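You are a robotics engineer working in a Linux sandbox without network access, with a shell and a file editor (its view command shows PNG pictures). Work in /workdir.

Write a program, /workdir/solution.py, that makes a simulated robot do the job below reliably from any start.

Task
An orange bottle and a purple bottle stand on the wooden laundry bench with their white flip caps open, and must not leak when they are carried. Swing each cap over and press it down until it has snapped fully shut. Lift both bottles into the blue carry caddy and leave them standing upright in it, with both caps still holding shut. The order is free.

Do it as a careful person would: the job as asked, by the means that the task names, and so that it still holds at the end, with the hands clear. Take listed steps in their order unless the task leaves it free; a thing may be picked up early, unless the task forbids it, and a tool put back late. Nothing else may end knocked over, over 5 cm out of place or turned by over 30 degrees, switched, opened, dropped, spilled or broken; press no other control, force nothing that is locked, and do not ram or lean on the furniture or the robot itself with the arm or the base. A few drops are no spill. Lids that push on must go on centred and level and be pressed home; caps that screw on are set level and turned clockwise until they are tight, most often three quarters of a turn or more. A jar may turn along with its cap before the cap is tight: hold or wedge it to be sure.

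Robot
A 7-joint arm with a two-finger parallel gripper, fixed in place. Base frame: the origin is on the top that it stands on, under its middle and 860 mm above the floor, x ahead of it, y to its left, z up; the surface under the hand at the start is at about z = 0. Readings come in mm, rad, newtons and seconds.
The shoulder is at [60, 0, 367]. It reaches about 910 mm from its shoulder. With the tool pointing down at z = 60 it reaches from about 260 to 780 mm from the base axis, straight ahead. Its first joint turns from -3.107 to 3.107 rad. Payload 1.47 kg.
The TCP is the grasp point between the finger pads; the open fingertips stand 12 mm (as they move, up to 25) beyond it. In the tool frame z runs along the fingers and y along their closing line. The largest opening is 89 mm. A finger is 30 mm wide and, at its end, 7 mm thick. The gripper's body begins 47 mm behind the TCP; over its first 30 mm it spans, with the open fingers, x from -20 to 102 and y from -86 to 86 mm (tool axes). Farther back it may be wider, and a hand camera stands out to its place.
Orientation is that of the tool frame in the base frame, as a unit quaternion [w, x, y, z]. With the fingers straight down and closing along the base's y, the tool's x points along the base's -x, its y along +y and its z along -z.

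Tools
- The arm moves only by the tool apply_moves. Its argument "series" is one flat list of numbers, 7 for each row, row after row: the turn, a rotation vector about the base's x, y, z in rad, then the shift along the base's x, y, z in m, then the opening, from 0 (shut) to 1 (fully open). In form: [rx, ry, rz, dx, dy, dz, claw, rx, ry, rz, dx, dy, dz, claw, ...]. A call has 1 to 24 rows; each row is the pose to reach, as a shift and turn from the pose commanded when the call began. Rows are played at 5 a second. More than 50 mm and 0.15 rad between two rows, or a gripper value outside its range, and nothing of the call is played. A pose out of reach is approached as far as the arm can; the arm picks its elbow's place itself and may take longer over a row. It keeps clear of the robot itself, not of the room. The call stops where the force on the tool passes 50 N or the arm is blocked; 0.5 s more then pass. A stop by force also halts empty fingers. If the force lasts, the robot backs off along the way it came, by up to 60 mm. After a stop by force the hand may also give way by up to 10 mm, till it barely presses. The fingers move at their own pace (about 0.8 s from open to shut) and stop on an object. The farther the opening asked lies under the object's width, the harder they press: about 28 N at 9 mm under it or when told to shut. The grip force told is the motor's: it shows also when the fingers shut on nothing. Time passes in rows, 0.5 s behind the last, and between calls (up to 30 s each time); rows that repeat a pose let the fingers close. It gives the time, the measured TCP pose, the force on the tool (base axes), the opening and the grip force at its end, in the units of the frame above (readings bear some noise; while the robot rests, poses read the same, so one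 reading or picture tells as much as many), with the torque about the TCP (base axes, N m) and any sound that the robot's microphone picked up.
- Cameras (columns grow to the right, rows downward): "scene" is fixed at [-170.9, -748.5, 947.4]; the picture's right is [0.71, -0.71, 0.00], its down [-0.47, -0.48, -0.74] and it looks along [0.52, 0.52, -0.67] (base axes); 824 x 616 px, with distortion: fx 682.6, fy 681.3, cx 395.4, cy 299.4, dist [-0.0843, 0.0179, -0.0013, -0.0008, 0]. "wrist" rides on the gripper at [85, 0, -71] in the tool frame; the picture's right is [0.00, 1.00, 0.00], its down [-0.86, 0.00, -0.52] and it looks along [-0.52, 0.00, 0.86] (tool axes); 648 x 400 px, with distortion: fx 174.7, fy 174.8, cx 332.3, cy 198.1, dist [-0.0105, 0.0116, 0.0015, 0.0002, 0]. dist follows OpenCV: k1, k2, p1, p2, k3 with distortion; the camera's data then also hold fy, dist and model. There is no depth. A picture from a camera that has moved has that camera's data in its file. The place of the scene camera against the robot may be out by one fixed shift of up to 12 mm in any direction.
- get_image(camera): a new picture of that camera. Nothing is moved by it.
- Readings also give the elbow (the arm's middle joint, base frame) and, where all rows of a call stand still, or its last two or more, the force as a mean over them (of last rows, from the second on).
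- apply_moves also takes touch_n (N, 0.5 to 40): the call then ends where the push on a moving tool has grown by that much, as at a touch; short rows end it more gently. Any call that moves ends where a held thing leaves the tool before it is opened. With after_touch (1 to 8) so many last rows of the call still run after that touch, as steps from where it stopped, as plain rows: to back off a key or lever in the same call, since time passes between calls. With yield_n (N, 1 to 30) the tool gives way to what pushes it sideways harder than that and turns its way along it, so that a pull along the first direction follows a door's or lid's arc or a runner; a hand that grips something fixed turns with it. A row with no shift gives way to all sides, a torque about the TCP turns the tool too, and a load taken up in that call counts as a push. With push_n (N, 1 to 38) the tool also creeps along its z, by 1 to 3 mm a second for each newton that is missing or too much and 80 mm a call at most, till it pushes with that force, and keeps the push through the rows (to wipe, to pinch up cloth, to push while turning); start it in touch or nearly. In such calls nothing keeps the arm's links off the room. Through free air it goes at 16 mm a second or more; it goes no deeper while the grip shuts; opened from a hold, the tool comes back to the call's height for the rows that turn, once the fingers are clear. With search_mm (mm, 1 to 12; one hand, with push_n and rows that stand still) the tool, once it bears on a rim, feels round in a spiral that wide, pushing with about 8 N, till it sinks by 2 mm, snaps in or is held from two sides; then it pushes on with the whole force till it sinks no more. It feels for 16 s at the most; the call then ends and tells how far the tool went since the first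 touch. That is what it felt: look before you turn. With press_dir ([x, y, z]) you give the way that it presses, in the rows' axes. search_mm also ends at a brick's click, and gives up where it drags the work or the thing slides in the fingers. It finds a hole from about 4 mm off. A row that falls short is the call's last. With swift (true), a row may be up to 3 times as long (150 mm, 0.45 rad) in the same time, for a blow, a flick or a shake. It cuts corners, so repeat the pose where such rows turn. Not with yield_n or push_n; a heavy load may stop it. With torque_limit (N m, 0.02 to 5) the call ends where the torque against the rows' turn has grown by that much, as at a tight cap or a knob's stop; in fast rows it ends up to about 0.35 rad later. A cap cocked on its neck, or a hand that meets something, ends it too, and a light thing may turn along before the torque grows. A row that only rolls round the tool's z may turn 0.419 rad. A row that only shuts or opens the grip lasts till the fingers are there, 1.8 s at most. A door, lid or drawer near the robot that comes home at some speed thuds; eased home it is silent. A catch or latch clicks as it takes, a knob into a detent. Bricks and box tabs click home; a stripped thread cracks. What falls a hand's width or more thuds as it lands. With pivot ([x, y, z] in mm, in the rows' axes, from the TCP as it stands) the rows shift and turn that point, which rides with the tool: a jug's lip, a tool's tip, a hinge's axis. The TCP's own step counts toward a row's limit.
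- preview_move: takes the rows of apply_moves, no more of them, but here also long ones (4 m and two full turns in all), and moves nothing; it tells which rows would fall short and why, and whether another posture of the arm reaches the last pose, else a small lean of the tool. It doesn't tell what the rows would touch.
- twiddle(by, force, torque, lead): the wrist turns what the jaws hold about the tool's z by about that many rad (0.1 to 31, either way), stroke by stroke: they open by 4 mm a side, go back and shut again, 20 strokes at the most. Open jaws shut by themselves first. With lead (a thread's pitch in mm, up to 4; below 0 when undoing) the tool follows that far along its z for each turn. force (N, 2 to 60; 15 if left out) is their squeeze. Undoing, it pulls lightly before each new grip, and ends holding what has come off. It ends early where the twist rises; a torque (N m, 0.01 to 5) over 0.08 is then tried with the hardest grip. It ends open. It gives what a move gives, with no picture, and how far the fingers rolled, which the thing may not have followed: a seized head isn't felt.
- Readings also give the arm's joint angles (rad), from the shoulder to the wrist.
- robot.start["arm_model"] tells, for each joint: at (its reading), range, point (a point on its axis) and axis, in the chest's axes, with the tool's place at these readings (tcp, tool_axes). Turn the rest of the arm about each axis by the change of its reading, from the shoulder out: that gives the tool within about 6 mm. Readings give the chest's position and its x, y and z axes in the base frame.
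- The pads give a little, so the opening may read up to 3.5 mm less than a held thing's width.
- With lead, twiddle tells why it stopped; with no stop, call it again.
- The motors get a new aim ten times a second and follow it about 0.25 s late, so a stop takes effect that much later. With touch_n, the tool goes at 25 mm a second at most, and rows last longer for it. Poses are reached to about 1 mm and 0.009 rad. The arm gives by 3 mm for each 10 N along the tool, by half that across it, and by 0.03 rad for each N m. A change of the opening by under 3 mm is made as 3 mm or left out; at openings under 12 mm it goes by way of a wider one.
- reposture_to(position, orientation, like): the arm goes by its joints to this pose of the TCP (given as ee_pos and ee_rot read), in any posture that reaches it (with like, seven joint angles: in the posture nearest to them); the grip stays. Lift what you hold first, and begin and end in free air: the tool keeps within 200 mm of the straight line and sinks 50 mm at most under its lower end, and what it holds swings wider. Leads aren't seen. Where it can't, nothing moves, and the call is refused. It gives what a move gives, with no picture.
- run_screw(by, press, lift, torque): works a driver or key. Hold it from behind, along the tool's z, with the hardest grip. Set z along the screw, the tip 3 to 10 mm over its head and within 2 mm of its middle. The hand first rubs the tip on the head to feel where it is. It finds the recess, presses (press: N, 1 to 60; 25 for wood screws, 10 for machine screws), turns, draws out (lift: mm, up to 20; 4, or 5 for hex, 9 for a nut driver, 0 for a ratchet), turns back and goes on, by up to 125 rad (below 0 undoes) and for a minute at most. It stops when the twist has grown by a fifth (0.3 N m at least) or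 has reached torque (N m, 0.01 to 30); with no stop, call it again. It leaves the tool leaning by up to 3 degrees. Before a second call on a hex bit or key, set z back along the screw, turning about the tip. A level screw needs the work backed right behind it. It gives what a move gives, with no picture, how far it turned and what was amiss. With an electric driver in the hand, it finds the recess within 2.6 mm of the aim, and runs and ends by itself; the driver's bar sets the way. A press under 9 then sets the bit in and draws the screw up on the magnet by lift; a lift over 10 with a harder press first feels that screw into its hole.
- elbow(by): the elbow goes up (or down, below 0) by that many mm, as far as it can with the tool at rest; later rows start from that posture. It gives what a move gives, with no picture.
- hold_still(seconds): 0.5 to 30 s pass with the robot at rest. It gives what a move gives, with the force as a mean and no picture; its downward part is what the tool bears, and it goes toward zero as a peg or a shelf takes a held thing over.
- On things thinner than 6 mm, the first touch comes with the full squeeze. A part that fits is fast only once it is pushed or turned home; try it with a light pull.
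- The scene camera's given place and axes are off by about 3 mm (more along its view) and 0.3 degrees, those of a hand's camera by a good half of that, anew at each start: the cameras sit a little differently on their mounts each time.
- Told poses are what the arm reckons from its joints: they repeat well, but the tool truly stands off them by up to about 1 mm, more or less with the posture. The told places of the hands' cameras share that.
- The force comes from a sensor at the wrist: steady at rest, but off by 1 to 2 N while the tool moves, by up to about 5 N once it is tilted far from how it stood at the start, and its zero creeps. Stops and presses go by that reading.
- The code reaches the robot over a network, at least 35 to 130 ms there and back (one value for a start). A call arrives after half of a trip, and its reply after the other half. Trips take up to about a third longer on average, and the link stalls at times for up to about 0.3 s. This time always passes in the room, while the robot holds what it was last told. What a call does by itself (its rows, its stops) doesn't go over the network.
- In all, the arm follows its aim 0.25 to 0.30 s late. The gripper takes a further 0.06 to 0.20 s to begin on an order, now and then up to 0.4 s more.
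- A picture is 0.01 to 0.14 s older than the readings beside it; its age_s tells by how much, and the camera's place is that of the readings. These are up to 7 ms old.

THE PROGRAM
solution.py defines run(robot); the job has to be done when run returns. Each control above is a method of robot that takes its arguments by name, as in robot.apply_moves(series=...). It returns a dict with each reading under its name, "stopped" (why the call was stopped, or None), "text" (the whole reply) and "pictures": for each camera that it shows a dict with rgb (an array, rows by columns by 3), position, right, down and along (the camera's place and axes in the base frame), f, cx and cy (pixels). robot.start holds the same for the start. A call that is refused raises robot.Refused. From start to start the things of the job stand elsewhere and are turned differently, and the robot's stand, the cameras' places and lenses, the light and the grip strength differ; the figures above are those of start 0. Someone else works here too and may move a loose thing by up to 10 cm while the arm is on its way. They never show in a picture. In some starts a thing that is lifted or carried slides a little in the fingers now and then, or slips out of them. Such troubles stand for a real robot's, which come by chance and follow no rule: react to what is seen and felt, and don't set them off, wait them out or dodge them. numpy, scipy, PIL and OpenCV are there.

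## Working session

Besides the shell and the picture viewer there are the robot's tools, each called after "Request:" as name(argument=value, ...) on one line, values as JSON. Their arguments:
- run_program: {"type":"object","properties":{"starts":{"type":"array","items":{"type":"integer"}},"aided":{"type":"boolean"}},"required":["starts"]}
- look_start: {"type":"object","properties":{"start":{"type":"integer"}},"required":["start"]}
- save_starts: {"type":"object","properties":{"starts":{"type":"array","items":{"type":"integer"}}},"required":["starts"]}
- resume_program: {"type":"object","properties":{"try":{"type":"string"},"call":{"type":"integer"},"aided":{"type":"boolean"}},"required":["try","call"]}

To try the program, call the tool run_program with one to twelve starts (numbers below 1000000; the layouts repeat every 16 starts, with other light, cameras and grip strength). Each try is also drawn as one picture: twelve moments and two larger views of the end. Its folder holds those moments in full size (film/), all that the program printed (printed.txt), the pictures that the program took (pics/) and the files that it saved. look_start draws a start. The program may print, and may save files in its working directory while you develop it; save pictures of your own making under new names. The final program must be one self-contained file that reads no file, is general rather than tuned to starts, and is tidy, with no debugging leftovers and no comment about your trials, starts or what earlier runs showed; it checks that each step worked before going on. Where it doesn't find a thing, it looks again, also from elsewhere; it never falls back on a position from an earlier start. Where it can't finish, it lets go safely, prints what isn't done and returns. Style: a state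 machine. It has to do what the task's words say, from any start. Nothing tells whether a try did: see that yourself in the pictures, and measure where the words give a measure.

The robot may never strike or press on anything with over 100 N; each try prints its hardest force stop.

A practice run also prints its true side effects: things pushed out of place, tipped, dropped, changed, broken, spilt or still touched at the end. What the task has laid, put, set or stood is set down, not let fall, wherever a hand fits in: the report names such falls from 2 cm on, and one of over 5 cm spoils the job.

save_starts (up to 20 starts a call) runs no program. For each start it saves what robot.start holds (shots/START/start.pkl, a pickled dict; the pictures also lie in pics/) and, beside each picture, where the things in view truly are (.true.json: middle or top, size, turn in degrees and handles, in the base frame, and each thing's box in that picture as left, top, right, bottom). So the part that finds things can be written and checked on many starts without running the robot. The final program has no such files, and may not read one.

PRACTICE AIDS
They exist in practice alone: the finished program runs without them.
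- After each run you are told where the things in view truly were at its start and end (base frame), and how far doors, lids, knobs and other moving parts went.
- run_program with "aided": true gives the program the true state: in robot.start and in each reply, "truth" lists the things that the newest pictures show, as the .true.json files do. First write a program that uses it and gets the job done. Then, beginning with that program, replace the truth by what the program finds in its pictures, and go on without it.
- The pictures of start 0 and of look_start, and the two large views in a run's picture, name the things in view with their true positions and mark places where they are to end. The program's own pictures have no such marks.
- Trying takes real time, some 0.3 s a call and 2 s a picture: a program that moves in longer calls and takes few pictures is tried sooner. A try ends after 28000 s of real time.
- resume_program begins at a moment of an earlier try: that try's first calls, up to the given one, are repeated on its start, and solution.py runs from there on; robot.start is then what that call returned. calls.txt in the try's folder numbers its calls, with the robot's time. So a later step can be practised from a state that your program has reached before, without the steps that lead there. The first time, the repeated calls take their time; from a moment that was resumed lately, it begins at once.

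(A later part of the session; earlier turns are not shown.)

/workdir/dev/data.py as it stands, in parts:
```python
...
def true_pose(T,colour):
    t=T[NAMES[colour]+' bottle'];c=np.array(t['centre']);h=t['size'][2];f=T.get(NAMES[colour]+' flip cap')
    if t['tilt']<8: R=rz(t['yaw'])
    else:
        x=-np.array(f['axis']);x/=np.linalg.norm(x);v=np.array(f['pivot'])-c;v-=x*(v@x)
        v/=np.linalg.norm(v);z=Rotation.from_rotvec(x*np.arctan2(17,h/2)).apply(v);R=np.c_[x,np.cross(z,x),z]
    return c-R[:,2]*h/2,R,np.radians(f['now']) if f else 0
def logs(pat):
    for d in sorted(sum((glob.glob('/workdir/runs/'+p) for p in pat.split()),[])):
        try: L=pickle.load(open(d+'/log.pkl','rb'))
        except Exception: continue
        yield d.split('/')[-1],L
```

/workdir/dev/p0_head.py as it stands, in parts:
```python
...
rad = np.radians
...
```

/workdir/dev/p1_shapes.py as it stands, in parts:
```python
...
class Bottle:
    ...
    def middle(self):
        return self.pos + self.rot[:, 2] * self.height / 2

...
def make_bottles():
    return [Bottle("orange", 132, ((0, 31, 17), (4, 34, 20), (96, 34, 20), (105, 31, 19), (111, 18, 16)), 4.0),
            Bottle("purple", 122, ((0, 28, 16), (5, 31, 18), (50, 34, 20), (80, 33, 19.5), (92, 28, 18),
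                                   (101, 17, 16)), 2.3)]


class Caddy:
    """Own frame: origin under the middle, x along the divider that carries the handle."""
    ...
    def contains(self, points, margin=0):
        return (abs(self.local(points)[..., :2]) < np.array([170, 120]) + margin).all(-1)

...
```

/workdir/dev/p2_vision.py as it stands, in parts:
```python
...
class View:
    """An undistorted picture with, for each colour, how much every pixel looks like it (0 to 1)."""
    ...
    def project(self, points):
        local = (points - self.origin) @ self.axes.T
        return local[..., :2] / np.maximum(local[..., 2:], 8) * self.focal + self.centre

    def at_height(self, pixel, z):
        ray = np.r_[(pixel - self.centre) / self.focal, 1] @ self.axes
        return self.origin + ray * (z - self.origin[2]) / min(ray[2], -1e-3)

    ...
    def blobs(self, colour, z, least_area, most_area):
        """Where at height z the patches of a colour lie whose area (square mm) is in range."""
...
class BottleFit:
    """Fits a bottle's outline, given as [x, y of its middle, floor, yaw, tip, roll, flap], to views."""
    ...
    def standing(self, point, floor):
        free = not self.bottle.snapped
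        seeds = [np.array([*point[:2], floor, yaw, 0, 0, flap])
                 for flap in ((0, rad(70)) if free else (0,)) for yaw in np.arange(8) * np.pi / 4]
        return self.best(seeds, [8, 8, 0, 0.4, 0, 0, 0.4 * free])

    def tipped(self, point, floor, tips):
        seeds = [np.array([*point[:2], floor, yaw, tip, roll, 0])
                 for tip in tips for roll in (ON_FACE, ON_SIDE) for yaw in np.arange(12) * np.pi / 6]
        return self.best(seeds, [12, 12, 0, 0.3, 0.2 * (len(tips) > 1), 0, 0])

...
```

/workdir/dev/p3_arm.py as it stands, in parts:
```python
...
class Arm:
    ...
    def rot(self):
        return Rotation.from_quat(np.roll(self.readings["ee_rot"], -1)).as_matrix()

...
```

```bash
cd /workdir/dev; cat devlog.py devlay.py lg.sh; sh lg.sh 025_start52 GRIP | grep -v "^[0-9.]* \. " | cut -c1-220 | tail -90
```

```text
# ======== development logging
import pickle as _pk, json as _js, time as _tm, traceback as _tb
_LOG=[];_TRUTH={};_CUR={'state':'','job':None}
_NAMES={'orange':'collar gel','purple':'brush rinse'}
def _say(*a):
    j=_CUR['job'];print('%.1f'%j.arm.readings['t'],*a,file=open('log.txt','a'))
def _upd(o):
    for t in o.get('truth') or []: _TRUTH[t['name']]=t
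def _picture(self,camera):
    o=self.robot.get_image(camera=camera);_upd(o);pic=o['pictures'][camera];j=_CUR['job']
    _LOG.append(dict(tag=_CUR['state'],who=j.bottle and j.bottle.colour,cam=camera,pic=pic,p=self.pos,R=self.rot,opening=self.opening,truth=_js.loads(_js.dumps(_TRUTH)),
        est={b.colour:(b.pos,b.rot,b.flap,b.snapped) for b in j.bottles},caddy=(j.caddy.pos,j.caddy.rot)))
    return pic
Arm.picture=_picture
_note=Arm.note
def _note2(self,r):
    _note(self,r);h=[l for l in r['text'].splitlines() if l.startswith('heard')]
    if _CUR['state'] in('carry','put_back') and not r['stopped']: _say('     .',self.pos,'open',r['opening'])
    if r['stopped'] or h: _say('    ',(r['stopped'] or '').splitlines()[-1][:70] if r['stopped'] else '',h,'z %.1f'%self.pos[2],'F',r['contact_force'],'open',r['opening'])
    return r
Arm.note=_note2
_reach=Job.reachable
def _reach2(self,*a):
    r=_reach(self,*a)
    if r[0]!=0: _say('     reach index',r[0],'of',len(a[0]))
    return r
Job.reachable=_reach2
_bestfit=BottleFit.best
def _wrapstate(name):
    f=getattr(Job,name)
    def g(self):
        _CUR['state']=name;n=len(_LOG);t=_tm.process_time()
        try: r=f(self)
        except self.robot.Refused as e: _say(name,'REFUSED',e);raise
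        b=self.bottle;o=''
        if name in('measure_caddy','find_caddy','carry') and self.caddy.pos is not None:
            o+=' caddy %s %.1f'%(self.caddy.pos[:2],np.degrees(yaw_of(self.caddy.rot)))
            if 'carry caddy' in _TRUTH: T=_TRUTH['carry caddy'];o+=' err %s %.1f'%(self.caddy.pos[:2]-T['centre'][:2],np.degrees(wrap(2*(yaw_of(self.caddy.rot)-rad(T['yaw'])))/2))
        if b and b.pos is not None:
            o+=' %s %s yaw %.0f flap %.0f %s%s'%(b.colour,b.middle,np.degrees(b.yaw),np.degrees(b.flap),'up' if b.upright else 'TIP%.0f'%np.degrees(np.arccos(b.rot[2,2])),' snapped'*bool(b.snapped))
            T=_TRUTH.get(_NAMES[b.colour]+' bottle')
            if T and name!='carry': o+=' err %s %.0f'%((b.middle-T['centre'])[:2],np.degrees(wrap(2*(b.yaw-rad(T['yaw'])))/2))
        _say(name.upper(),'pics',list(range(n,len(_LOG))),'lean %.0f'%np.degrees(self.arm.pose[4]),o,'->',r.name,'cpu %.1f'%(_tm.process_time()-t),'J',np.array(self.arm.readings['joint angles']),'E',np.array(self.arm.readings['elbow']).round())
        return r
    setattr(Job,name,g)
for _s in State:
    if _s.name not in('DONE','CHOOSE'): _wrapstate(_s.name.lower())
def run(robot):
    np.set_printoptions(precision=1,suppress=True,linewidth=200)
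    j=_CUR['job']=Job(robot);_upd(robot.start)
    try: j.run()
    except Exception: _say(_tb.format_exc());raise
    finally: _pk.dump(_LOG,open('log.pkl','wb'))


# ======== practice harness: lay a bottle down at random places and recover it
_rng=None;_left=[3]
_carry=Job.carry
def _lay(self):
    b,arm,g=self.bottle,self.arm,self.grip_pose
    if _left[0]==0: return _carry(self)
    _left[0]-=1;load=held_points(np.vstack([b.outline,b.collar]),b,g);ob=self.obstacles()
    near=_rng.random()<.6
    for _ in range(20000):
        p=(SHOULDER*[1,1,0]+about_z(self.direction)@[_rng.uniform(200,720),_rng.uniform(-110,170),0])
        lean=g[4]+rad(55)*(1 if g[4]<rad(5) else -1)
        pose=np.r_[p,_rng.uniform(-np.pi,np.pi),lean];pose[2]=8-carried(pose,load)[:,2].min()
        if not strain(pose)<6 or carried(pose,hand_points(89))[:,2].min()<25 or self.caddy.contains(p): continue
        gl=clearance(pose,load,ob);gc=self.caddy.distance(carried(pose,load)).min()
        if gl<8 or clearance(pose,hand_points(70),ob)<15 or (near and gc>30): continue
        w=(carried(pose,np.vstack([load,hand_points(70)]))-SHOULDER*[1,1,0])@about_z(self.direction)
        if w[w[:,2]<130,1].max()>190 or w[:len(load),1].min()<-130: continue
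        k,path=self.reachable(pose[None],pose[None],self.hand_and_load(),self.obstacles(),(120,))
        if k is not None: break
    arm.follow(path,30);arm.move(pose,15);arm.set_opening(70);arm.set_opening(70)
    arm.move(shifted(arm.pose,-arm.rot[:,2]*40),20)
    _say('=== LAID',near,pose[:3],np.degrees(pose[3:]));b.tries.clear();self.tries.clear()
    return self.lost_it()
Job.carry=_lay
_run=run
def run(robot):
    global _rng
    _rng=np.random.default_rng(int(robot.start['pictures']['scene']['f']*10)+SEED)
    _run(robot)
SEED=3
# compact log: from the first match of $2 on
sed -n "/${2:-START}/,\$p" /workdir/runs/$1/log.txt | grep -v "stopped in row.*open 0.0" | sed -e 's/ -> CHOOSE//; s/ cpu .*//; s/stopped in row [0-9]*: the force on the tool changed[^[]*/touch /; s/pics //; s/caddy \[[^]]*\] [-0-9.]* err/cerr/; s/  */ /g; s/snapped/S/; s/\[\] //' | grep -v "^[0-9.]* PRESS_CAP.* S" | cut -c1-140
69.1 GRIP [10, 11] lean 20 purple [395.1 -20.9 61. ] yaw 138 flap 0 up S err [0.1 0.1] -1 -> CARRY
80.6 === LAID True [ 579.4 -101.8 91.7] [-137.1 -34.9]
89.1 MEASURE_CADDY [12] lean 30 cerr [0.7 1.4] -0.1 purple [ 562.2 -117.8 61. ] yaw 0 flap 0 up S err [ 39.2 -70.8] 43
92.0 INSPECT [13] lean 0 purple [525.3 -46.4 20. ] yaw -44 flap 0 TIP90 S err [2.3 0.6] -1
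93.8 INSPECT [14] lean 0 purple [524.9 -45.1 20.4] yaw -43 flap 0 TIP88 S err [1.9 1.9] 0
116.6 touch z 74.7 F [-0.8, 0.9, -0.1] open 67.5
120.5 STAND_UP [15, 16] lean -65 purple [463.7 -47.2 61. ] yaw -50 flap 0 up S err [-59.3 -0.2] -7
124.3 INSPECT [17] lean -0 purple [465.5 -47.6 61. ] yaw 140 flap 0 up S err [1.5 0.4] 4
134.3 FOLD_CAP [18] lean -0 purple [464.8 -47.6 61. ] yaw 140 flap 0 up S err [0.8 0.4] 4 -> PRESS_CAP
141.4 INSPECT [19] lean -0 purple [465.3 -46.8 61. ] yaw 136 flap 0 up S err [2.3 1.2] -0
154.5 GRIP [20, 21] lean 40 purple [465.3 -49.1 61. ] yaw 136 flap 0 up S err [ 2.3 -1.1] -0 -> CARRY
165.4 === LAID True [583.8 -28.2 92.4] [-134.9 -14.8]
173.4 MEASURE_CADDY [22] lean 30 cerr [0.4 2. ] -0.2 purple [576.7 -34.5 61. ] yaw 0 flap 0 up S err [ 23.7 -35.5] 41
175.2 INSPECT [23] lean 0 purple [552.3 2.3 20. ] yaw -42 flap 0 TIP90 S err [-0.7 1.3] -1
176.9 INSPECT [24] lean -0 purple [553.8 3.4 20.7] yaw -42 flap 0 TIP94 S err [0.8 2.4] -1
200.7 touch z 72.6 F [-0.2, 0.8, 0.1] open 67.5
203.9 STAND_UP [25, 26] lean -52 purple [504.2 -4.4 61. ] yaw -70 flap 0 up S err [-48.8 -5.4] -29
206.9 INSPECT [27] lean 0 purple [506.9 -2.7 61. ] yaw 104 flap 0 up S err [1.9 1.3] 1
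217.6 FOLD_CAP [28] lean -0 purple [505.4 -3.8 61. ] yaw 106 flap 0 up S err [0.4 0.2] 3 -> PRESS_CAP
226.0 INSPECT [29] lean -0 purple [507.2 -3.4 61. ] yaw 104 flap 0 up S err [2.2 0.6] 1
239.6 GRIP [30, 31] lean 20 purple [506.1 -4.9 61. ] yaw 103 flap 0 up S err [ 1.1 -0.9] 0 -> CARRY
250.3 === LAID True [579. 14. 93.2] [-146.3 -34.9]
258.6 MEASURE_CADDY [32] lean 30 cerr [0.5 7.3] -0.1 purple [559.6 1.2 61. ] yaw 0 flap 0 up S err [-49.4 22.2] 58
260.4 INSPECT [33] lean 0 purple [608.6 -19.6 20.9] yaw -58 flap 0 TIP94 S err [-0.4 1.4] 0
263.3 INSPECT [34] lean -1 purple [608.8 -18.9 20. ] yaw -59 flap 0 TIP90 S err [-0.2 2.1] -1
286.3 touch z 75.4 F [1.1, -0.3, -2.4] open 67.5
289.5 STAND_UP [35, 36] lean -52 purple [548.3 -0.5 61. ] yaw -150 flap 0 up S err [-60.7 20.5] 88
293.1 INSPECT [37] lean -0 purple [548. 3.3 61. ] yaw -146 flap 0 up S err [0. 1.3] -2
302.9 FOLD_CAP [38] lean 0 purple [548. 3.3 61. ] yaw -148 flap 0 up S err [0. 1.3] -4 -> PRESS_CAP
310.1 INSPECT [39] lean 0 purple [549.9 4.4 61. ] yaw -144 flap 0 up S err [0.9 0.4] -2
322.6 GRIP [40, 41] lean 40 purple [550.6 6.6 61. ] yaw -144 flap 0 up S err [1.6 2.6] -2 -> CARRY
332.9 touch z 102.2 F [-0.1, -1.0, -0.4] open 39.4
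336.1 CARRY [42] lean 40 cerr [0.5 7.3] -0.1 purple [772.7 -16.2 65. ] yaw 173 flap 0 up S
337.9 INSPECT [43] lean 20 purple [768.4 -57.5 53.6] yaw 179 flap 0 TIP53 S err [ -1.6 -40.5] 3
337.9 reach index None of 0
337.9 GRIP lean 20 purple [768.4 -57.5 53.6] yaw 179 flap 0 TIP53 S err [ -1.6 -40.5] 3
340.3 RIGHT [44] lean 15 purple [768.4 -57.5 53.6] yaw 179 flap 0 TIP53 S err [ -1.6 -40.5] 3
341.9 INSPECT [45] lean 20 purple [771.4 -16. 65. ] yaw 178 flap 0 up S err [1.4 1. ] 2
351.3 FOLD_CAP [46] lean 15 purple [771.8 -16. 65. ] yaw 176 flap 0 up S err [1.8 1. ] -0 -> PRESS_CAP
358.8 INSPECT [47] lean 20 purple [769.3 -58.2 53.6] yaw -178 flap 0 TIP53 S err [ -0.7 -41.2] 7
358.8 reach index None of 0
358.8 GRIP lean 20 purple [769.3 -58.2 53.6] yaw -178 flap 0 TIP53 S err [ -0.7 -41.2] 7
370.4 RIGHT [48] lean 30 purple [769.8 -57.7 68.3] yaw -178 flap 0 TIP56 S err [ -0.2 -40.7] 7
373.1 INSPECT [49] lean 20 purple [771.1 -16.1 65. ] yaw 174 flap 0 up S err [1.1 0.9] -1
382.3 FOLD_CAP [50] lean 15 purple [771.1 -16.1 65. ] yaw 174 flap 0 up S err [1.1 0.9] -1 -> PRESS_CAP
389.3 INSPECT [51] lean 20 purple [776.9 -36.9 58.8] yaw 12 flap 0 TIP44 S err [ 5.9 -19.9] 17
389.3 reach index None of 0
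389.3 GRIP lean 20 purple [776.9 -36.9 58.8] yaw 12 flap 0 TIP44 S err [ 5.9 -19.9] 17
401.9 RIGHT [52] lean 30 purple [773.4 -34.9 63.5] yaw 12 flap 0 TIP53 S err [ 2.4 -17.9] 17
403.7 INSPECT [53] lean 20 purple [772.2 -15.3 65. ] yaw 178 flap 0 up S err [1.2 1.7] 3
413.0 FOLD_CAP [54] lean 30 purple [772.2 -16.1 65. ] yaw 176 flap 0 up S err [1.2 0.9] 1 -> PRESS_CAP
419.8 INSPECT [55] lean 20 purple [768.9 -56.9 55.5] yaw 180 flap 0 TIP50 S err [ -2.1 -39.9] 4
419.8 reach index None of 0
419.8 GRIP lean 20 purple [768.9 -56.9 55.5] yaw 180 flap 0 TIP50 S err [ -2.1 -39.9] 4
422.1 RIGHT [56] lean 15 purple [768.9 -56.9 55.5] yaw 180 flap 0 TIP50 S err [ -2.1 -39.9] 4
423.5 INSPECT [57] lean 20 purple [771.9 -19. 65. ] yaw 173 flap 0 up S err [ 0.9 -2. ] -3
433.0 FOLD_CAP [58] lean 15 purple [771.9 -17.5 65. ] yaw 178 flap 0 up S err [ 0.9 -0.5] 2 -> PRESS_CAP
440.4 INSPECT [59] lean 20 purple [770. -61.5 49.4] yaw 180 flap 0 TIP59 S err [ -2. -44.5] 4
442.0 INSPECT [60] lean 20 purple [771.7 -16.9 65. ] yaw 174 flap 0 up S err [-0.3 0.1] -2
443.5 INSPECT [61] lean 20 purple [769.1 -52.4 55.9] yaw 178 flap 0 TIP49 S err [ -2.9 -35.4] 2
443.5 reach index None of 0
443.5 GRIP lean 20 purple [769.1 -52.4 55.9] yaw 178 flap 0 TIP49 S err [ -2.9 -35.4] 2
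445.5 RIGHT [62] lean 15 purple [769.1 -52.4 55.9] yaw 178 flap 0 TIP49 S err [ -2.9 -35.4] 2
447.0 INSPECT [63] lean 21 purple [772.7 -17.7 65. ] yaw 179 flap 0 up S err [ 0.7 -0.7] 3
455.9 FOLD_CAP [64] lean 30 purple [772.7 -16.2 65. ] yaw 175 flap 0 up S err [0.7 0.8] -1 -> PRESS_CAP
463.2 INSPECT [65] lean 20 purple [773. -60.2 51.6] yaw -176 flap 0 TIP56 S err [ 1. -43.2] 8
465.5 INSPECT [66] lean 20 purple [772.5 -15.9 65. ] yaw 177 flap 0 up S err [0.5 1.1] 1
467.0 INSPECT [67] lean 20 purple [771.9 -52.8 56.2] yaw -179 flap 0 TIP49 S err [ -0.1 -35.8] 5
467.0 reach index None of 0
467.0 GRIP lean 20 purple [771.9 -52.8 56.2] yaw -179 flap 0 TIP49 S err [ -0.1 -35.8] 5
471.5 INSPECT [68] lean 0 orange [308.8 69.6 66. ] yaw 3 flap 0 up S err [0.8 0.6] 1
483.4 GRIP [69, 70] lean 20 orange [309.2 69.6 66. ] yaw 3 flap 0 up S err [1.2 0.6] 1 -> CARRY
495.8 touch z 112.7 F [0.0, -0.4, -1.8] open 40.2
498.7 CARRY [71] lean 20 cerr [0.5 7.3] -0.1 orange [789.2 115.1 70. ] yaw 23 flap 0 up S
503.9 UNWIND lean 0 orange [789.2 115.1 70. ] yaw 23 flap 0 up S err [1.2 3.1] -0
507.2 INSPECT [72] lean 20 orange [789.1 115.7 70. ] yaw 22 flap 0 up S err [1.1 1.7] -1
509.1 FINISH lean 20 orange [789.1 115.7 70. ] yaw 22 flap 0 up S err [1.1 1.7] -1 -> DONE
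```

```bash
cd /workdir/dev; export OPENBLAS_NUM_THREADS=1; cat pics.py ov_b.py ld.py ev_f.py; python pics.py 025_start52:43 025_start52:45 025_start52:47 025_start52:51
```

```text
import cv2,numpy as np,pickle,sys
ims=[];C={}
for a in sys.argv[1:]:
    d,i=a.split(':')
    if d not in C: C[d]=pickle.load(open(f'/workdir/runs/{d}/log.pkl','rb'))
    l=C[d][int(i)];im=l['pic']['rgb'][:,:,::-1].copy()
    im=im[:340,80:580].copy() if l['cam']=='wrist' else cv2.resize(im[56:],(500,340))
    cv2.putText(im,f"{d[4:]}:{i} {l['tag']}",(5,20),0,.6,(0,255,0),2);ims.append(im)
while len(ims)%3: ims.append(ims[0]*0)
cv2.imwrite('/tmp/w.png',np.vstack([np.hstack(ims[i:i+3]) for i in range(0,len(ims),3)]))
exec(open('/workdir/dev/ld.py').read())
ims=[];B={b.colour:b for b in make_bottles()};C={}
for a in sys.argv[1:]:
    d,i,*w=a.split(':')
    if d not in C: C[d]=pickle.load(open(f'../runs/{d}/log.pkl','rb'))
    l=C[d][int(i)];b=B[w[0] if w else l['who']];p,R,fl=true_pose(l['truth'],b.colour);v=View(l['pic'],l['cam']=='wrist')
    u=v.project(p+R[:,2]*66);k=2.5;M=np.array([[k,0,150-u[0]*k],[0,k,150-u[1]*k]])
    a=cv2.warpAffine(l['pic']['rgb'][:,:,::-1].copy(),M,(300,300),flags=cv2.INTER_CUBIC);f=cv2.warpAffine(false(v),M,(300,300))
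    for P in (b.body,b.collar,b.lid(fl)):
        cv2.polylines(f,[cv2.convexHull(((v.project(P@R.T+p)*k+M[:,2])*16).astype(np.int32))],True,(0,255,0),1,cv2.LINE_AA,4)
    cv2.putText(a,d[-7:]+':'+i,(3,15),0,.5,(0,255,0),1);ims.append(np.vstack([a,f]))
while len(ims)%6: ims.append(ims[0]*0)
cv2.imwrite('/tmp/w.png',np.vstack([np.hstack(ims[i:i+6]) for i in range(0,len(ims),6)]))
import sys,time,os;sys.path.insert(0,'/workdir/dev');from vis import start,overlay;from data import *
exec(''.join(open(f'/workdir/dev/{n}.py').read() for n in ('p0_head','p1_shapes','p2_vision','p3_arm','p4_plan')))
np.set_printoptions(precision=2,suppress=True,linewidth=200);cv2.setNumThreads(1)
def false(v):
    c=v.colours;im=sum(c[n][...,None]*np.array(k) for n,k in (('orange',(0,128,255)),('purple',(255,0,200)),('blue',(200,80,0)),('white',(255,255,255))))
    return np.clip((im+30)*v.lit[...,None],0,255).astype(np.uint8)
def yawof(R): return np.arctan2(R[1,0],R[0,0])
exec(open('/workdir/dev/ld.py').read())
B={b.colour:b for b in make_bottles()};res={};bad=[];cad=Caddy();tags=sys.argv[2].split(',')
for d,L in logs(sys.argv[1]):
    last=None
    for i,l in enumerate(L[:45]):
        if l['tag'] not in tags or not l['who']: continue
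        b=B[l['who']]
        try: p,R,fl=true_pose(l['truth'],b.colour)
        except Exception: continue
        v=View(l['pic'],l['cam']=='wrist');tc=l['truth']['carry caddy'];cad.pos=np.r_[tc['centre'][:2],0];cad.rot=rz(tc['yaw'])
        b.snapped=bool(l['est'][b.colour][3]) if 'est' in l else False
        t=time.time();S=find_bottle(b,v,cad);t=time.time()-t;m=p+R[:,2]*b.height/2
        kind=('up' if R[2,2]>.9 else 'lie')+('C' if cad.contains(m) else '')
        if not S: bad.append((d,i,l['cam'],kind,b.colour,'none'));continue
        s=S[0];dy=wrap(yawof(s.rot)-yawof(R))
        if fl<.1: dy=wrap(2*dy)/2
        ax=np.degrees(np.arccos(np.clip(s.rot[:,2]@R[:,2],-1,1)))
        e=[np.linalg.norm((s.middle(b)-m)[:2]),abs(np.degrees(dy)) if kind[0]=='u' else ax,abs(np.degrees(s.flap-fl)),s.match,t]
        res.setdefault((l['cam'],kind,b.colour),[]).append(e)
        if e[0]>(5 if v.on_hand else 25) or ax>10 or e[1]>14 or e[2]>25 or e[3]<.35: bad.append((d,i,l['cam'],kind,b.colour,np.array(e),'axis %.0f'%ax))
for k,v in sorted(res.items()): v=np.array(v);print(k,len(v),'mean',v.mean(0),'max',v.max(0)[:3],'minmatch %.2f'%v[:,3].min())
for b in bad[:40]: print(*b)
```

View /tmp/w.png

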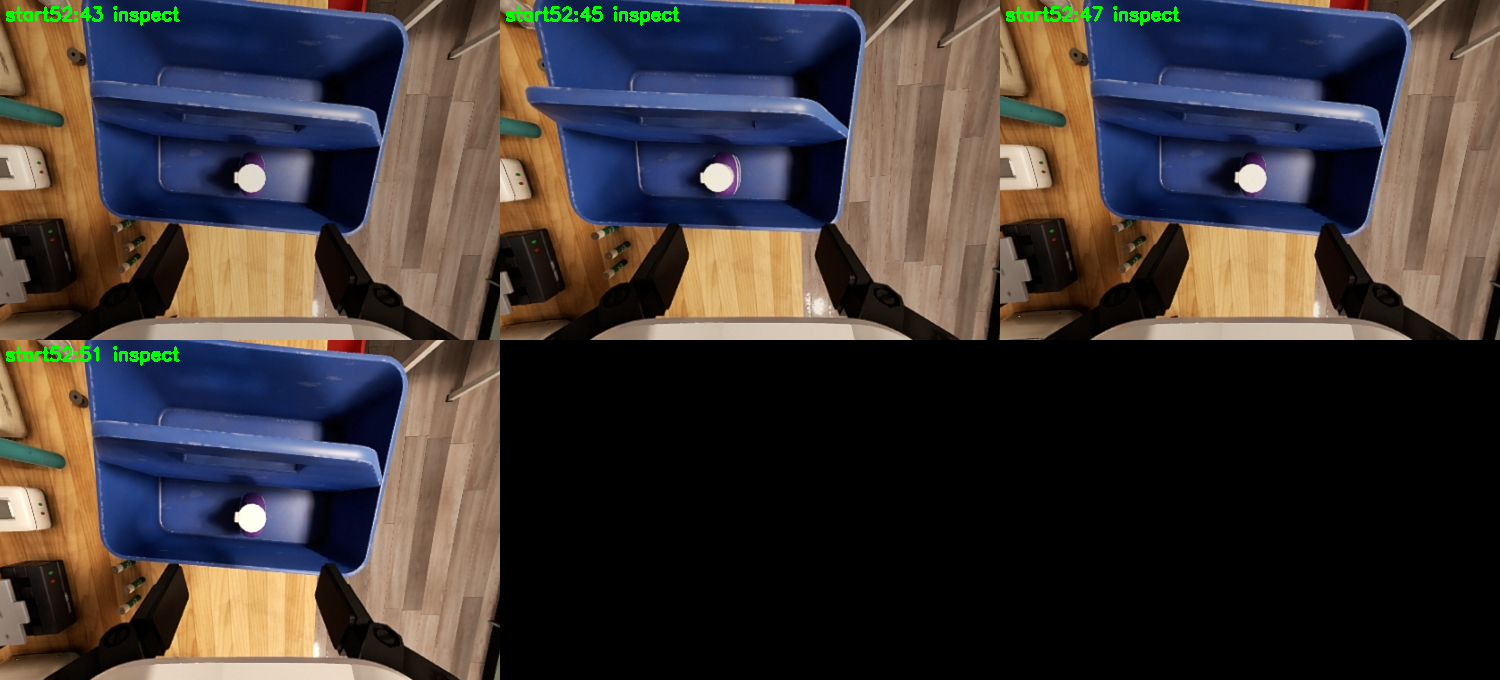

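```bash
cd /workdir/dev; export OPENBLAS_NUM_THREADS=1; cat data.py; nproc; ls ../runs | cut -c1-3 | uniq -c | tr '\n' ' '; python ov_b.py 025_start52:43 025_start52:45 025_start52:47 025_start52:51 025_start52:55 025_start52:59
```

```text
import glob,pickle,numpy as np
from scipy.spatial.transform import Rotation
NAMES={'orange':'collar gel','purple':'brush rinse'}
def rz(a): return Rotation.from_euler('z',a,degrees=True).as_matrix()
def true_pose(T,colour):
    t=T[NAMES[colour]+' bottle'];c=np.array(t['centre']);h=t['size'][2];f=T.get(NAMES[colour]+' flip cap')
    if t['tilt']<8: R=rz(t['yaw'])
    else:
        x=-np.array(f['axis']);x/=np.linalg.norm(x);v=np.array(f['pivot'])-c;v-=x*(v@x)
        v/=np.linalg.norm(v);z=Rotation.from_rotvec(x*np.arctan2(17,h/2)).apply(v);R=np.c_[x,np.cross(z,x),z]
    return c-R[:,2]*h/2,R,np.radians(f['now']) if f else 0
def logs(pat):
    for d in sorted(sum((glob.glob('/workdir/runs/'+p) for p in pat.split()),[])):
        try: L=pickle.load(open(d+'/log.pkl','rb'))
        except Exception: continue
        yield d.split('/')[-1],L
2
      1 002       1 003       4 004       2 005       8 006       2 007       8 008       2 009       6 010       1 011       1 012       1 013       2 014       1 015       6 016       6 017       3 018       8 019       1 020       1 021       1 022       8 023      10 024       6 025 
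```

View /tmp/w.png

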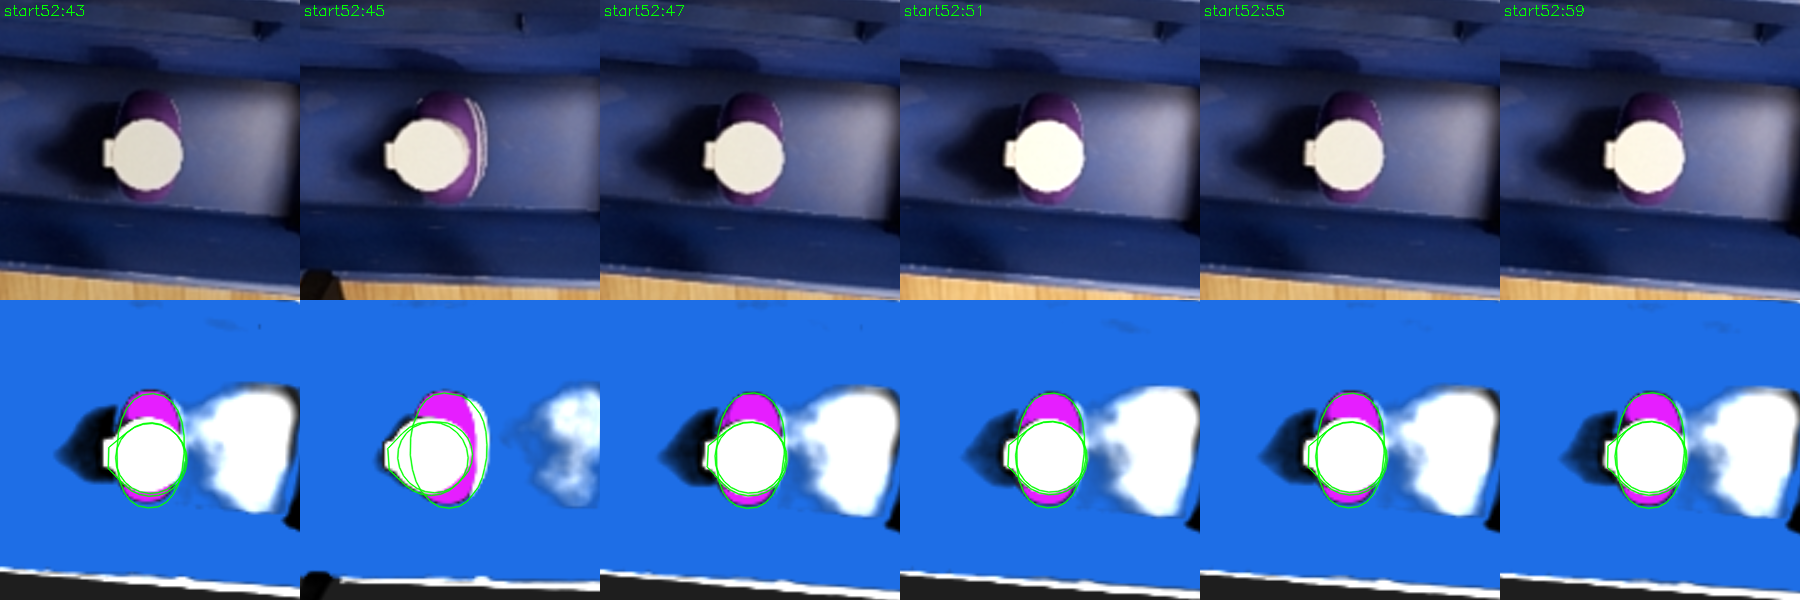

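```bash
cd /workdir/dev; export OPENBLAS_NUM_THREADS=1; cat > ev_k.py <<'E'
exec(open('/workdir/dev/ld.py').read())
# collect the three hypotheses for every inspect view
B={b.colour:b for b in make_bottles()};cad=Caddy();out=[]
for d,L in logs(sys.argv[1]):
    for i,l in enumerate(L):
        if l['tag']!='inspect' or not l['who']: continue
        b=B[l['who']]
        try: p,R,fl=true_pose(l['truth'],b.colour)
        except Exception: continue
        tc=l['truth']['carry caddy'];cad.pos=np.r_[tc['centre'][:2],0];cad.rot=rz(tc['yaw']);m=p+R[:,2]*b.height/2
        if not cad.contains(m) and R[2,2]>.95 and i%4: continue
        v=View(l['pic'],True);b.snapped=bool(l['est'][b.colour][3]) if 'est' in l else False
        fits=[]
        for point in v.blobs(b.colour,65,200,16000):
            if np.linalg.norm((point-m)[:2])>130: continue
            fit=BottleFit(b,[v],point);floor=4*cad.contains(point)
            fits+=[fit.standing(point,floor),fit.tipped(point,floor,rad([28,50])),fit.tipped(v.at_height(v.project(point),20),floor,[np.pi/2])]
        out.append((d,i,b.colour,bool(cad.contains(m)),np.degrees(np.arccos(R[2,2])),[(s.total,s.match,np.degrees(np.arccos(min(s.rot[2,2],1))),np.linalg.norm((s.middle(b)-m)[:2]),np.degrees(np.arccos(np.clip(s.rot[:,2]@R[:,2],-1,1)))) for s in fits]))
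pickle.dump(out,open(sys.argv[2],'wb'));print(len(out))
E
(time python ev_k.py '00[6-9]* 01[0-7]*' /tmp/k1.pkl) 2>&1 | head -3 & (python ev_k.py '018* 019* 02*' /tmp/k2.pkl); wait
```

```text
254
/workdir/dev/ev_k.py:18: RuntimeWarning: invalid value encountered in arccos
  out.append((d,i,b.colour,bool(cad.contains(m)),np.degrees(np.arccos(R[2,2])),[(s.total,s.match,np.degrees(np.arccos(min(s.rot[2,2],1))),np.linalg.norm((s.middle(b)-m)[:2]),np.degrees(np.arccos(np.clip(s.rot[:,2]@R[:,2],-1,1)))) for s in fits]))
286/workdir/dev/ev_k.py:18: RuntimeWarning: invalid value encountered in arccos
  out.append((d,i,b.colour,bool(cad.contains(m)),np.degrees(np.arccos(R[2,2])),[(s.total,s.match,np.degrees(np.arccos(min(s.rot[2,2],1))),np.linalg.norm((s.middle(b)-m)[:2]),np.degrees(np.arccos(np.clip(s.rot[:,2]@R[:,2],-1,1)))) for s in fits]))
```

```bash
cd /workdir/dev; cat > ev_k2.py <<'E'
import pickle,numpy as np
D=pickle.load(open('/tmp/k1.pkl','rb'))+pickle.load(open('/tmp/k2.pkl','rb'))
np.set_printoptions(precision=2,suppress=True,linewidth=200)
for name,key in (('total',lambda f:f[0]),('t*sqrt m',lambda f:f[0]*max(f[1],.01)**.5),('t*m',lambda f:f[0]*max(f[1],.01)),('m',lambda f:f[1]),('t*(m+.5)',lambda f:f[0]*(max(f[1],0)+.5))):
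    bad=[]
    for d,i,c,inc,tip,F in D:
        if not F: continue
        f=max(F,key=key)
        if f[4]>14 or f[3]>14: bad.append(f"{d[:3]}_{d[9:]}:{i}{'C'*inc}({tip:.0f}->{f[2]:.0f})")
    print(name,len(bad),*bad)
print(len(D),sum(1 for x in D if x[3]),sum(1 for x in D if 10<x[4]<75))
for d,i,c,inc,tip,F in D:
    if d=='025_start52' and inc or 10<tip<75: print(d,i,c,inc,'%.0f'%tip,*[np.array(f[:3]) for f in F[:3]])
E
python ev_k2.py
```

```text
total 19 008_14:17C(0->25) 008_23:36(90->90) 008_23:37(90->90) 008_23:48(90->90) 008_23:59(90->90) 009_8:32(90->90) 016_16:15C(27->31) 017_10:33(90->74) 018_19:47(90->76) 024_54:12(0->21) 025_52:43C(0->53) 025_52:47C(nan->53) 025_52:51C(nan->44) 025_52:55C(0->50) 025_52:59C(0->59) 025_52:61C(0->49) 025_52:65C(0->56) 025_52:67C(0->49) 025_71:35(90->76)
t*sqrt m 11 008_14:17C(0->25) 008_23:36(90->90) 008_23:37(90->90) 008_23:48(90->90) 008_23:59(90->90) 009_8:30(90->90) 009_8:32(90->90) 016_16:15C(27->31) 017_10:33(90->74) 024_54:12(0->21) 025_71:35(90->76)
t*m 11 008_14:17C(0->25) 008_23:36(90->90) 008_23:37(90->90) 008_23:47(90->91) 008_23:48(90->90) 008_23:59(90->90) 009_8:30(90->90) 009_8:32(90->90) 016_16:15C(27->31) 024_54:12(0->21) 024_57:8(0->15)
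m 11 008_14:17C(0->25) 008_23:36(90->90) 008_23:37(90->90) 008_23:47(90->91) 008_23:48(90->90) 008_23:59(90->90) 009_8:30(90->90) 009_8:32(90->90) 016_16:15C(27->31) 024_54:12(0->21) 024_57:8(0->15)
t*(m+.5) 10 008_14:17C(0->25) 008_23:36(90->90) 008_23:37(90->90) 008_23:48(90->90) 008_23:59(90->90) 009_8:30(90->90) 009_8:32(90->90) 016_16:15C(27->31) 024_54:12(0->21) 025_71:35(90->76)
540 249 15
010_start5 14 orange True 21 [2106.68    0.52    0.  ] [3038.44    0.77   23.5 ] [2044.58    0.52   90.  ]
015_start5 6 orange True 21 [1274.23    0.51    0.  ] [1793.31    0.85   21.55] [1258.04    0.44   90.  ]
016_start10 15 orange True 31 [899.94   0.14   0.  ] [1779.58    0.76   30.86] [1269.36    0.46   90.  ]
016_start13 17 orange True 27 [2134.83    0.33    0.  ] [3161.6     0.72   27.08] [2165.85    0.47   90.  ]
016_start13 19 orange True 27 [1891.38    0.25    0.  ] [2850.42    0.69   25.85] [2022.55    0.5    90.  ]
016_start16 15 orange True 27 [848.45   0.19   0.  ] [1318.21    0.53   30.86] [1045.41    0.52   90.  ]
016_start16 16 orange True 27 [2430.52    0.42    0.  ] [3449.91    0.77   25.85] [2361.79    0.49   90.  ]
016_start16 28 purple True 48 [1102.68    0.25    0.  ] [2046.83    0.85   45.7 ] [1601.63    0.64   90.  ]
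016_start16 29 purple True 48 [674.75   0.32   0.  ] [1922.48    0.86   46.42] [1479.92    0.59   90.  ]
016_start16 30 purple True 48 [998.64   0.25   0.  ] [1964.77    0.85   47.14] [1501.79    0.6    90.  ]
016_start16 31 purple True 48 [992.42   0.26   0.  ] [1967.53    0.86   47.14] [1500.96    0.59   90.  ]
016_start16 32 purple True 48 [952.08   0.25   0.  ] [1975.23    0.86   45.7 ] [1502.35    0.59   90.  ]
016_start16 33 purple True 48 [984.22   0.24   0.  ] [1971.17    0.86   47.14] [1511.31    0.6    90.  ]
016_start9 16 orange True 22 [2197.03    0.43    0.  ] [2925.28    0.77   22.99] [1994.68    0.48   90.  ]
025_start52 43 purple True 0 [1229.25    1.06    0.  ] [1339.1     0.37   52.86] [979.81   0.26  90.  ]
025_start52 45 purple True 0 [1497.37    1.03    0.  ] [1106.98    0.51   15.82] [749.73   0.29  90.  ]
025_start52 47 purple True nan [1254.34    1.07    0.  ] [1359.74    0.39   52.86] [963.17   0.25  90.  ]
025_start52 49 purple True nan [1516.54    1.04    0.  ] [1162.38    0.55   15.11] [721.57   0.28  90.  ]
025_start52 51 purple True nan [1252.05    1.07    0.  ] [1325.71    0.45   44.27] [948.25   0.34  90.  ]
025_start52 53 purple True nan [1299.39    1.07    0.  ] [1045.58    0.36   58.59] [862.82   0.31  90.  ]
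025_start52 55 purple True 0 [1236.76    1.06    0.  ] [1324.5     0.38   50.  ] [979.     0.25  90.  ]
025_start52 57 purple True 0 [1471.39    1.04    0.  ] [894.37   0.34  28.  ] [741.35   0.26  90.  ]
025_start52 59 purple True 0 [1257.79    1.07    0.  ] [1362.64    0.36   58.59] [948.15   0.23  90.  ]
025_start52 60 purple True 0 [1514.86    1.03    0.  ] [1089.34    0.48   17.97] [725.04   0.29  90.  ]
025_start52 61 purple True 0 [1253.38    1.05    0.  ] [1333.96    0.39   49.28] [967.79   0.24  90.  ]
025_start52 63 purple True 0 [1424.75    1.05    0.  ] [912.53   0.37  27.28] [744.74   0.26  90.  ]
025_start52 65 purple True 0 [1233.62    1.06    0.  ] [1359.15    0.38   55.73] [976.89   0.26  90.  ]
025_start52 66 purple True 0 [1482.49    1.03    0.  ] [1148.01    0.55   15.11] [707.88   0.26  90.  ]
025_start52 67 purple True 0 [1244.37    1.06    0.  ] [1339.13    0.39   48.77] [962.18   0.25  90.  ]
025_start52 72 orange True 0 [1580.05    1.05    0.  ] [1350.99    0.61   15.11] [909.66   0.24  90.  ]
025_start62 12 orange False 50
```

```bash
cd /workdir/dev; export OPENBLAS_NUM_THREADS=1; python - <<'E'
import pickle,numpy as np
D=pickle.load(open('/tmp/k1.pkl','rb'))+pickle.load(open('/tmp/k2.pkl','rb'))
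np.set_printoptions(precision=2,suppress=True,linewidth=200)
key=lambda f:f[0]*(max(f[1],0)+.5)
R=[]
for d,i,c,inc,tip,F in D:
    if not F: continue
    up=max([key(f) for f in F if f[2]<1]);ot=max([key(f) for f in F if f[2]>1])
    R.append((ot/max(up,1),np.nan_to_num(tip),d,i,c,inc))
u=sorted([r for r in R if r[1]<5],reverse=True)[:10];print('upright, highest ratio');[print(r) for r in u]
u=sorted([r for r in R if r[1]>10])[:10];print('tipped, lowest ratio');[print(r) for r in u]
E
python ov_b.py 008_start14:17 024_start54:12 024_start57:8; sh lg.sh 024_start54 | grep -v "^[0-9.]* \. " | sed -n 8,30p
```

```text
upright, highest ratio
(np.float64(590.3152951316767), np.float64(0.0), '024_start54', 12, 'orange', False)
(np.float64(1.1357490311630176), np.float64(0.0), '008_start14', 17, 'purple', True)
(np.float64(0.9910417047192587), np.float64(0.0), '024_start57', 8, 'orange', False)
(np.float64(0.8280450604956445), np.float64(0.0), '024_start57', 13, 'purple', True)
(np.float64(0.8241860498244535), np.float64(0.0), '025_start76', 8, 'orange', False)
(np.float64(0.806041704562837), np.float64(0.0), '016_start16', 20, 'purple', False)
(np.float64(0.8011236202563106), np.float64(8.537736462515939e-07), '024_start52', 12, 'purple', False)
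(np.float64(0.7893906681098755), np.float64(0.0), '025_start76', 40, 'purple', False)
(np.float64(0.7816022077063864), np.float64(0.0), '023_start43', 16, 'orange', False)
(np.float64(0.779685950120502), np.float64(0.0), '009_start8', 63, 'orange', True)
tipped, lowest ratio
(np.float64(1.2604590276043228), np.float64(90.00755623619398), '017_start11', 23, 'purple', False)
(np.float64(1.6325227618469418), np.float64(89.94239803665555), '008_start23', 59, 'orange', False)
(np.float64(1.7096585470206371), np.float64(89.94239803665555), '008_start23', 48, 'orange', False)
(np.float64(1.782250569756319), np.float64(22.266923286258212), '016_start9', 16, 'orange', True)
(np.float64(1.8115687800582512), np.float64(21.058967791964577), '010_start5', 14, 'orange', True)
(np.float64(1.8728854442582663), np.float64(21.058967791964577), '015_start5', 6, 'orange', True)
(np.float64(1.9481694607385056), np.float64(26.97723215134369), '016_start16', 16, 'orange', True)
(np.float64(2.079184841594964), np.float64(89.94239803665555), '008_start23', 26, 'orange', False)
(np.float64(2.136628141540393), np.float64(89.94204074082248), '008_start20', 18, 'purple', False)
(np.float64(2.1766742896583935), np.float64(26.544340711538702), '016_start13', 17, 'orange', True)
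30.2 INSPECT [5] lean 0 purple [299.3 -19.3 61. ] yaw -16 flap 0 up S err [-0.7 -0.3] 7
33.0 INSPECT [6] lean -0 orange [381.9 178.1 66. ] yaw 87 flap 70 up err [-0.1 0.1] 2
45.6 ['heard: click'] z 170.0 F [-0.2, 0.1, 0.0] open 0.0
45.6 FOLD_CAP [7] lean -0 orange [381.9 177.4 66. ] yaw 87 flap 71 up err [-0.1 -0.6] 2 -> PRESS_CAP
53.3 INSPECT [8] lean 0 orange [381.8 178.1 66. ] yaw 81 flap 0 up S err [-0.2 0.1] -4
66.5 GRIP [9, 10] lean -20 orange [381.8 177. 66. ] yaw 86 flap 0 up S err [-0.2 -1. ] 1 -> CARRY
72.5 stopped in row 5: the held thing left the tool; the commanded pose is ['heard: thud'] z 255.1 F [-0.5, 0.0, -0.5] open 23.9
72.5 CARRY lean -20 cerr [2.4 3.5] 0.0 orange [381.8 177. 66. ] yaw 86 flap 0 up S -> PUT_BACK
74.6 PUT_BACK lean -20 orange [574.7 85.7 66. ] yaw 0 flap 0 up S err [192.7 -92.3] -85
77.6 MEASURE_CADDY [11] lean 30 cerr [1.1 3. ] 0.3 orange [574.7 85.7 66. ] yaw 0 flap 0 up S err [55.7 -8.3] -57
80.5 INSPECT [12] lean 35 orange [517.3 120. 67.7] yaw 6 flap 0 TIP21 S err [-1.7 26. ] -51
82.9 INSPECT [13] lean 0 orange [518. 94.9 66. ] yaw 52 flap 0 up S err [-1. 0.9] -5
92.2 FOLD_CAP [14] lean -0 orange [518. 93.7 66. ] yaw 56 flap 0 up S err [-1. -0.3] -1 -> PRESS_CAP
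99.5 INSPECT [15] lean -0 orange [517.4 95.6 66. ] yaw 50 flap 0 up S err [-1.6 1.6] -7
112.3 GRIP [16, 17] lean -20 orange [518.9 93.7 66. ] yaw 56 flap 0 up S err [-0.1 -0.3] -1 -> CARRY
122.6 touch z 111.6 F [-0.5, 0.0, -2.1] open 40.0
125.5 CARRY [18] lean -20 cerr [1.1 3. ] 0.3 orange [653.5 64.9 70. ] yaw 60 flap 0 up S
128.4 INSPECT [19] lean 0 orange [653.7 65.7 70. ] yaw -114 flap 0 up S err [-0.3 -0.3] 5
131.9 INSPECT [20] lean 0 purple [299.1 -20.1 61. ] yaw 166 flap 0 up S err [-0.9 -1.1] 9
144.1 GRIP [21, 22] lean -20 purple [297.2 -19.7 61. ] yaw 166 flap 0 up S err [-2.8 -0.7] 9 -> CARRY
156.4 touch z 103.6 F [-0.2, -0.1, -1.9] open 39.6
159.3 CARRY [23] lean -20 cerr [1.1 3. ] 0.3 purple [652.5 -50.1 65. ] yaw 120 flap 0 up S
162.3 INSPECT [24] lean 20 purple [655.3 -52.8 65. ] yaw -68 flap 0 up S err [ 1.3 -0.8] -3
```

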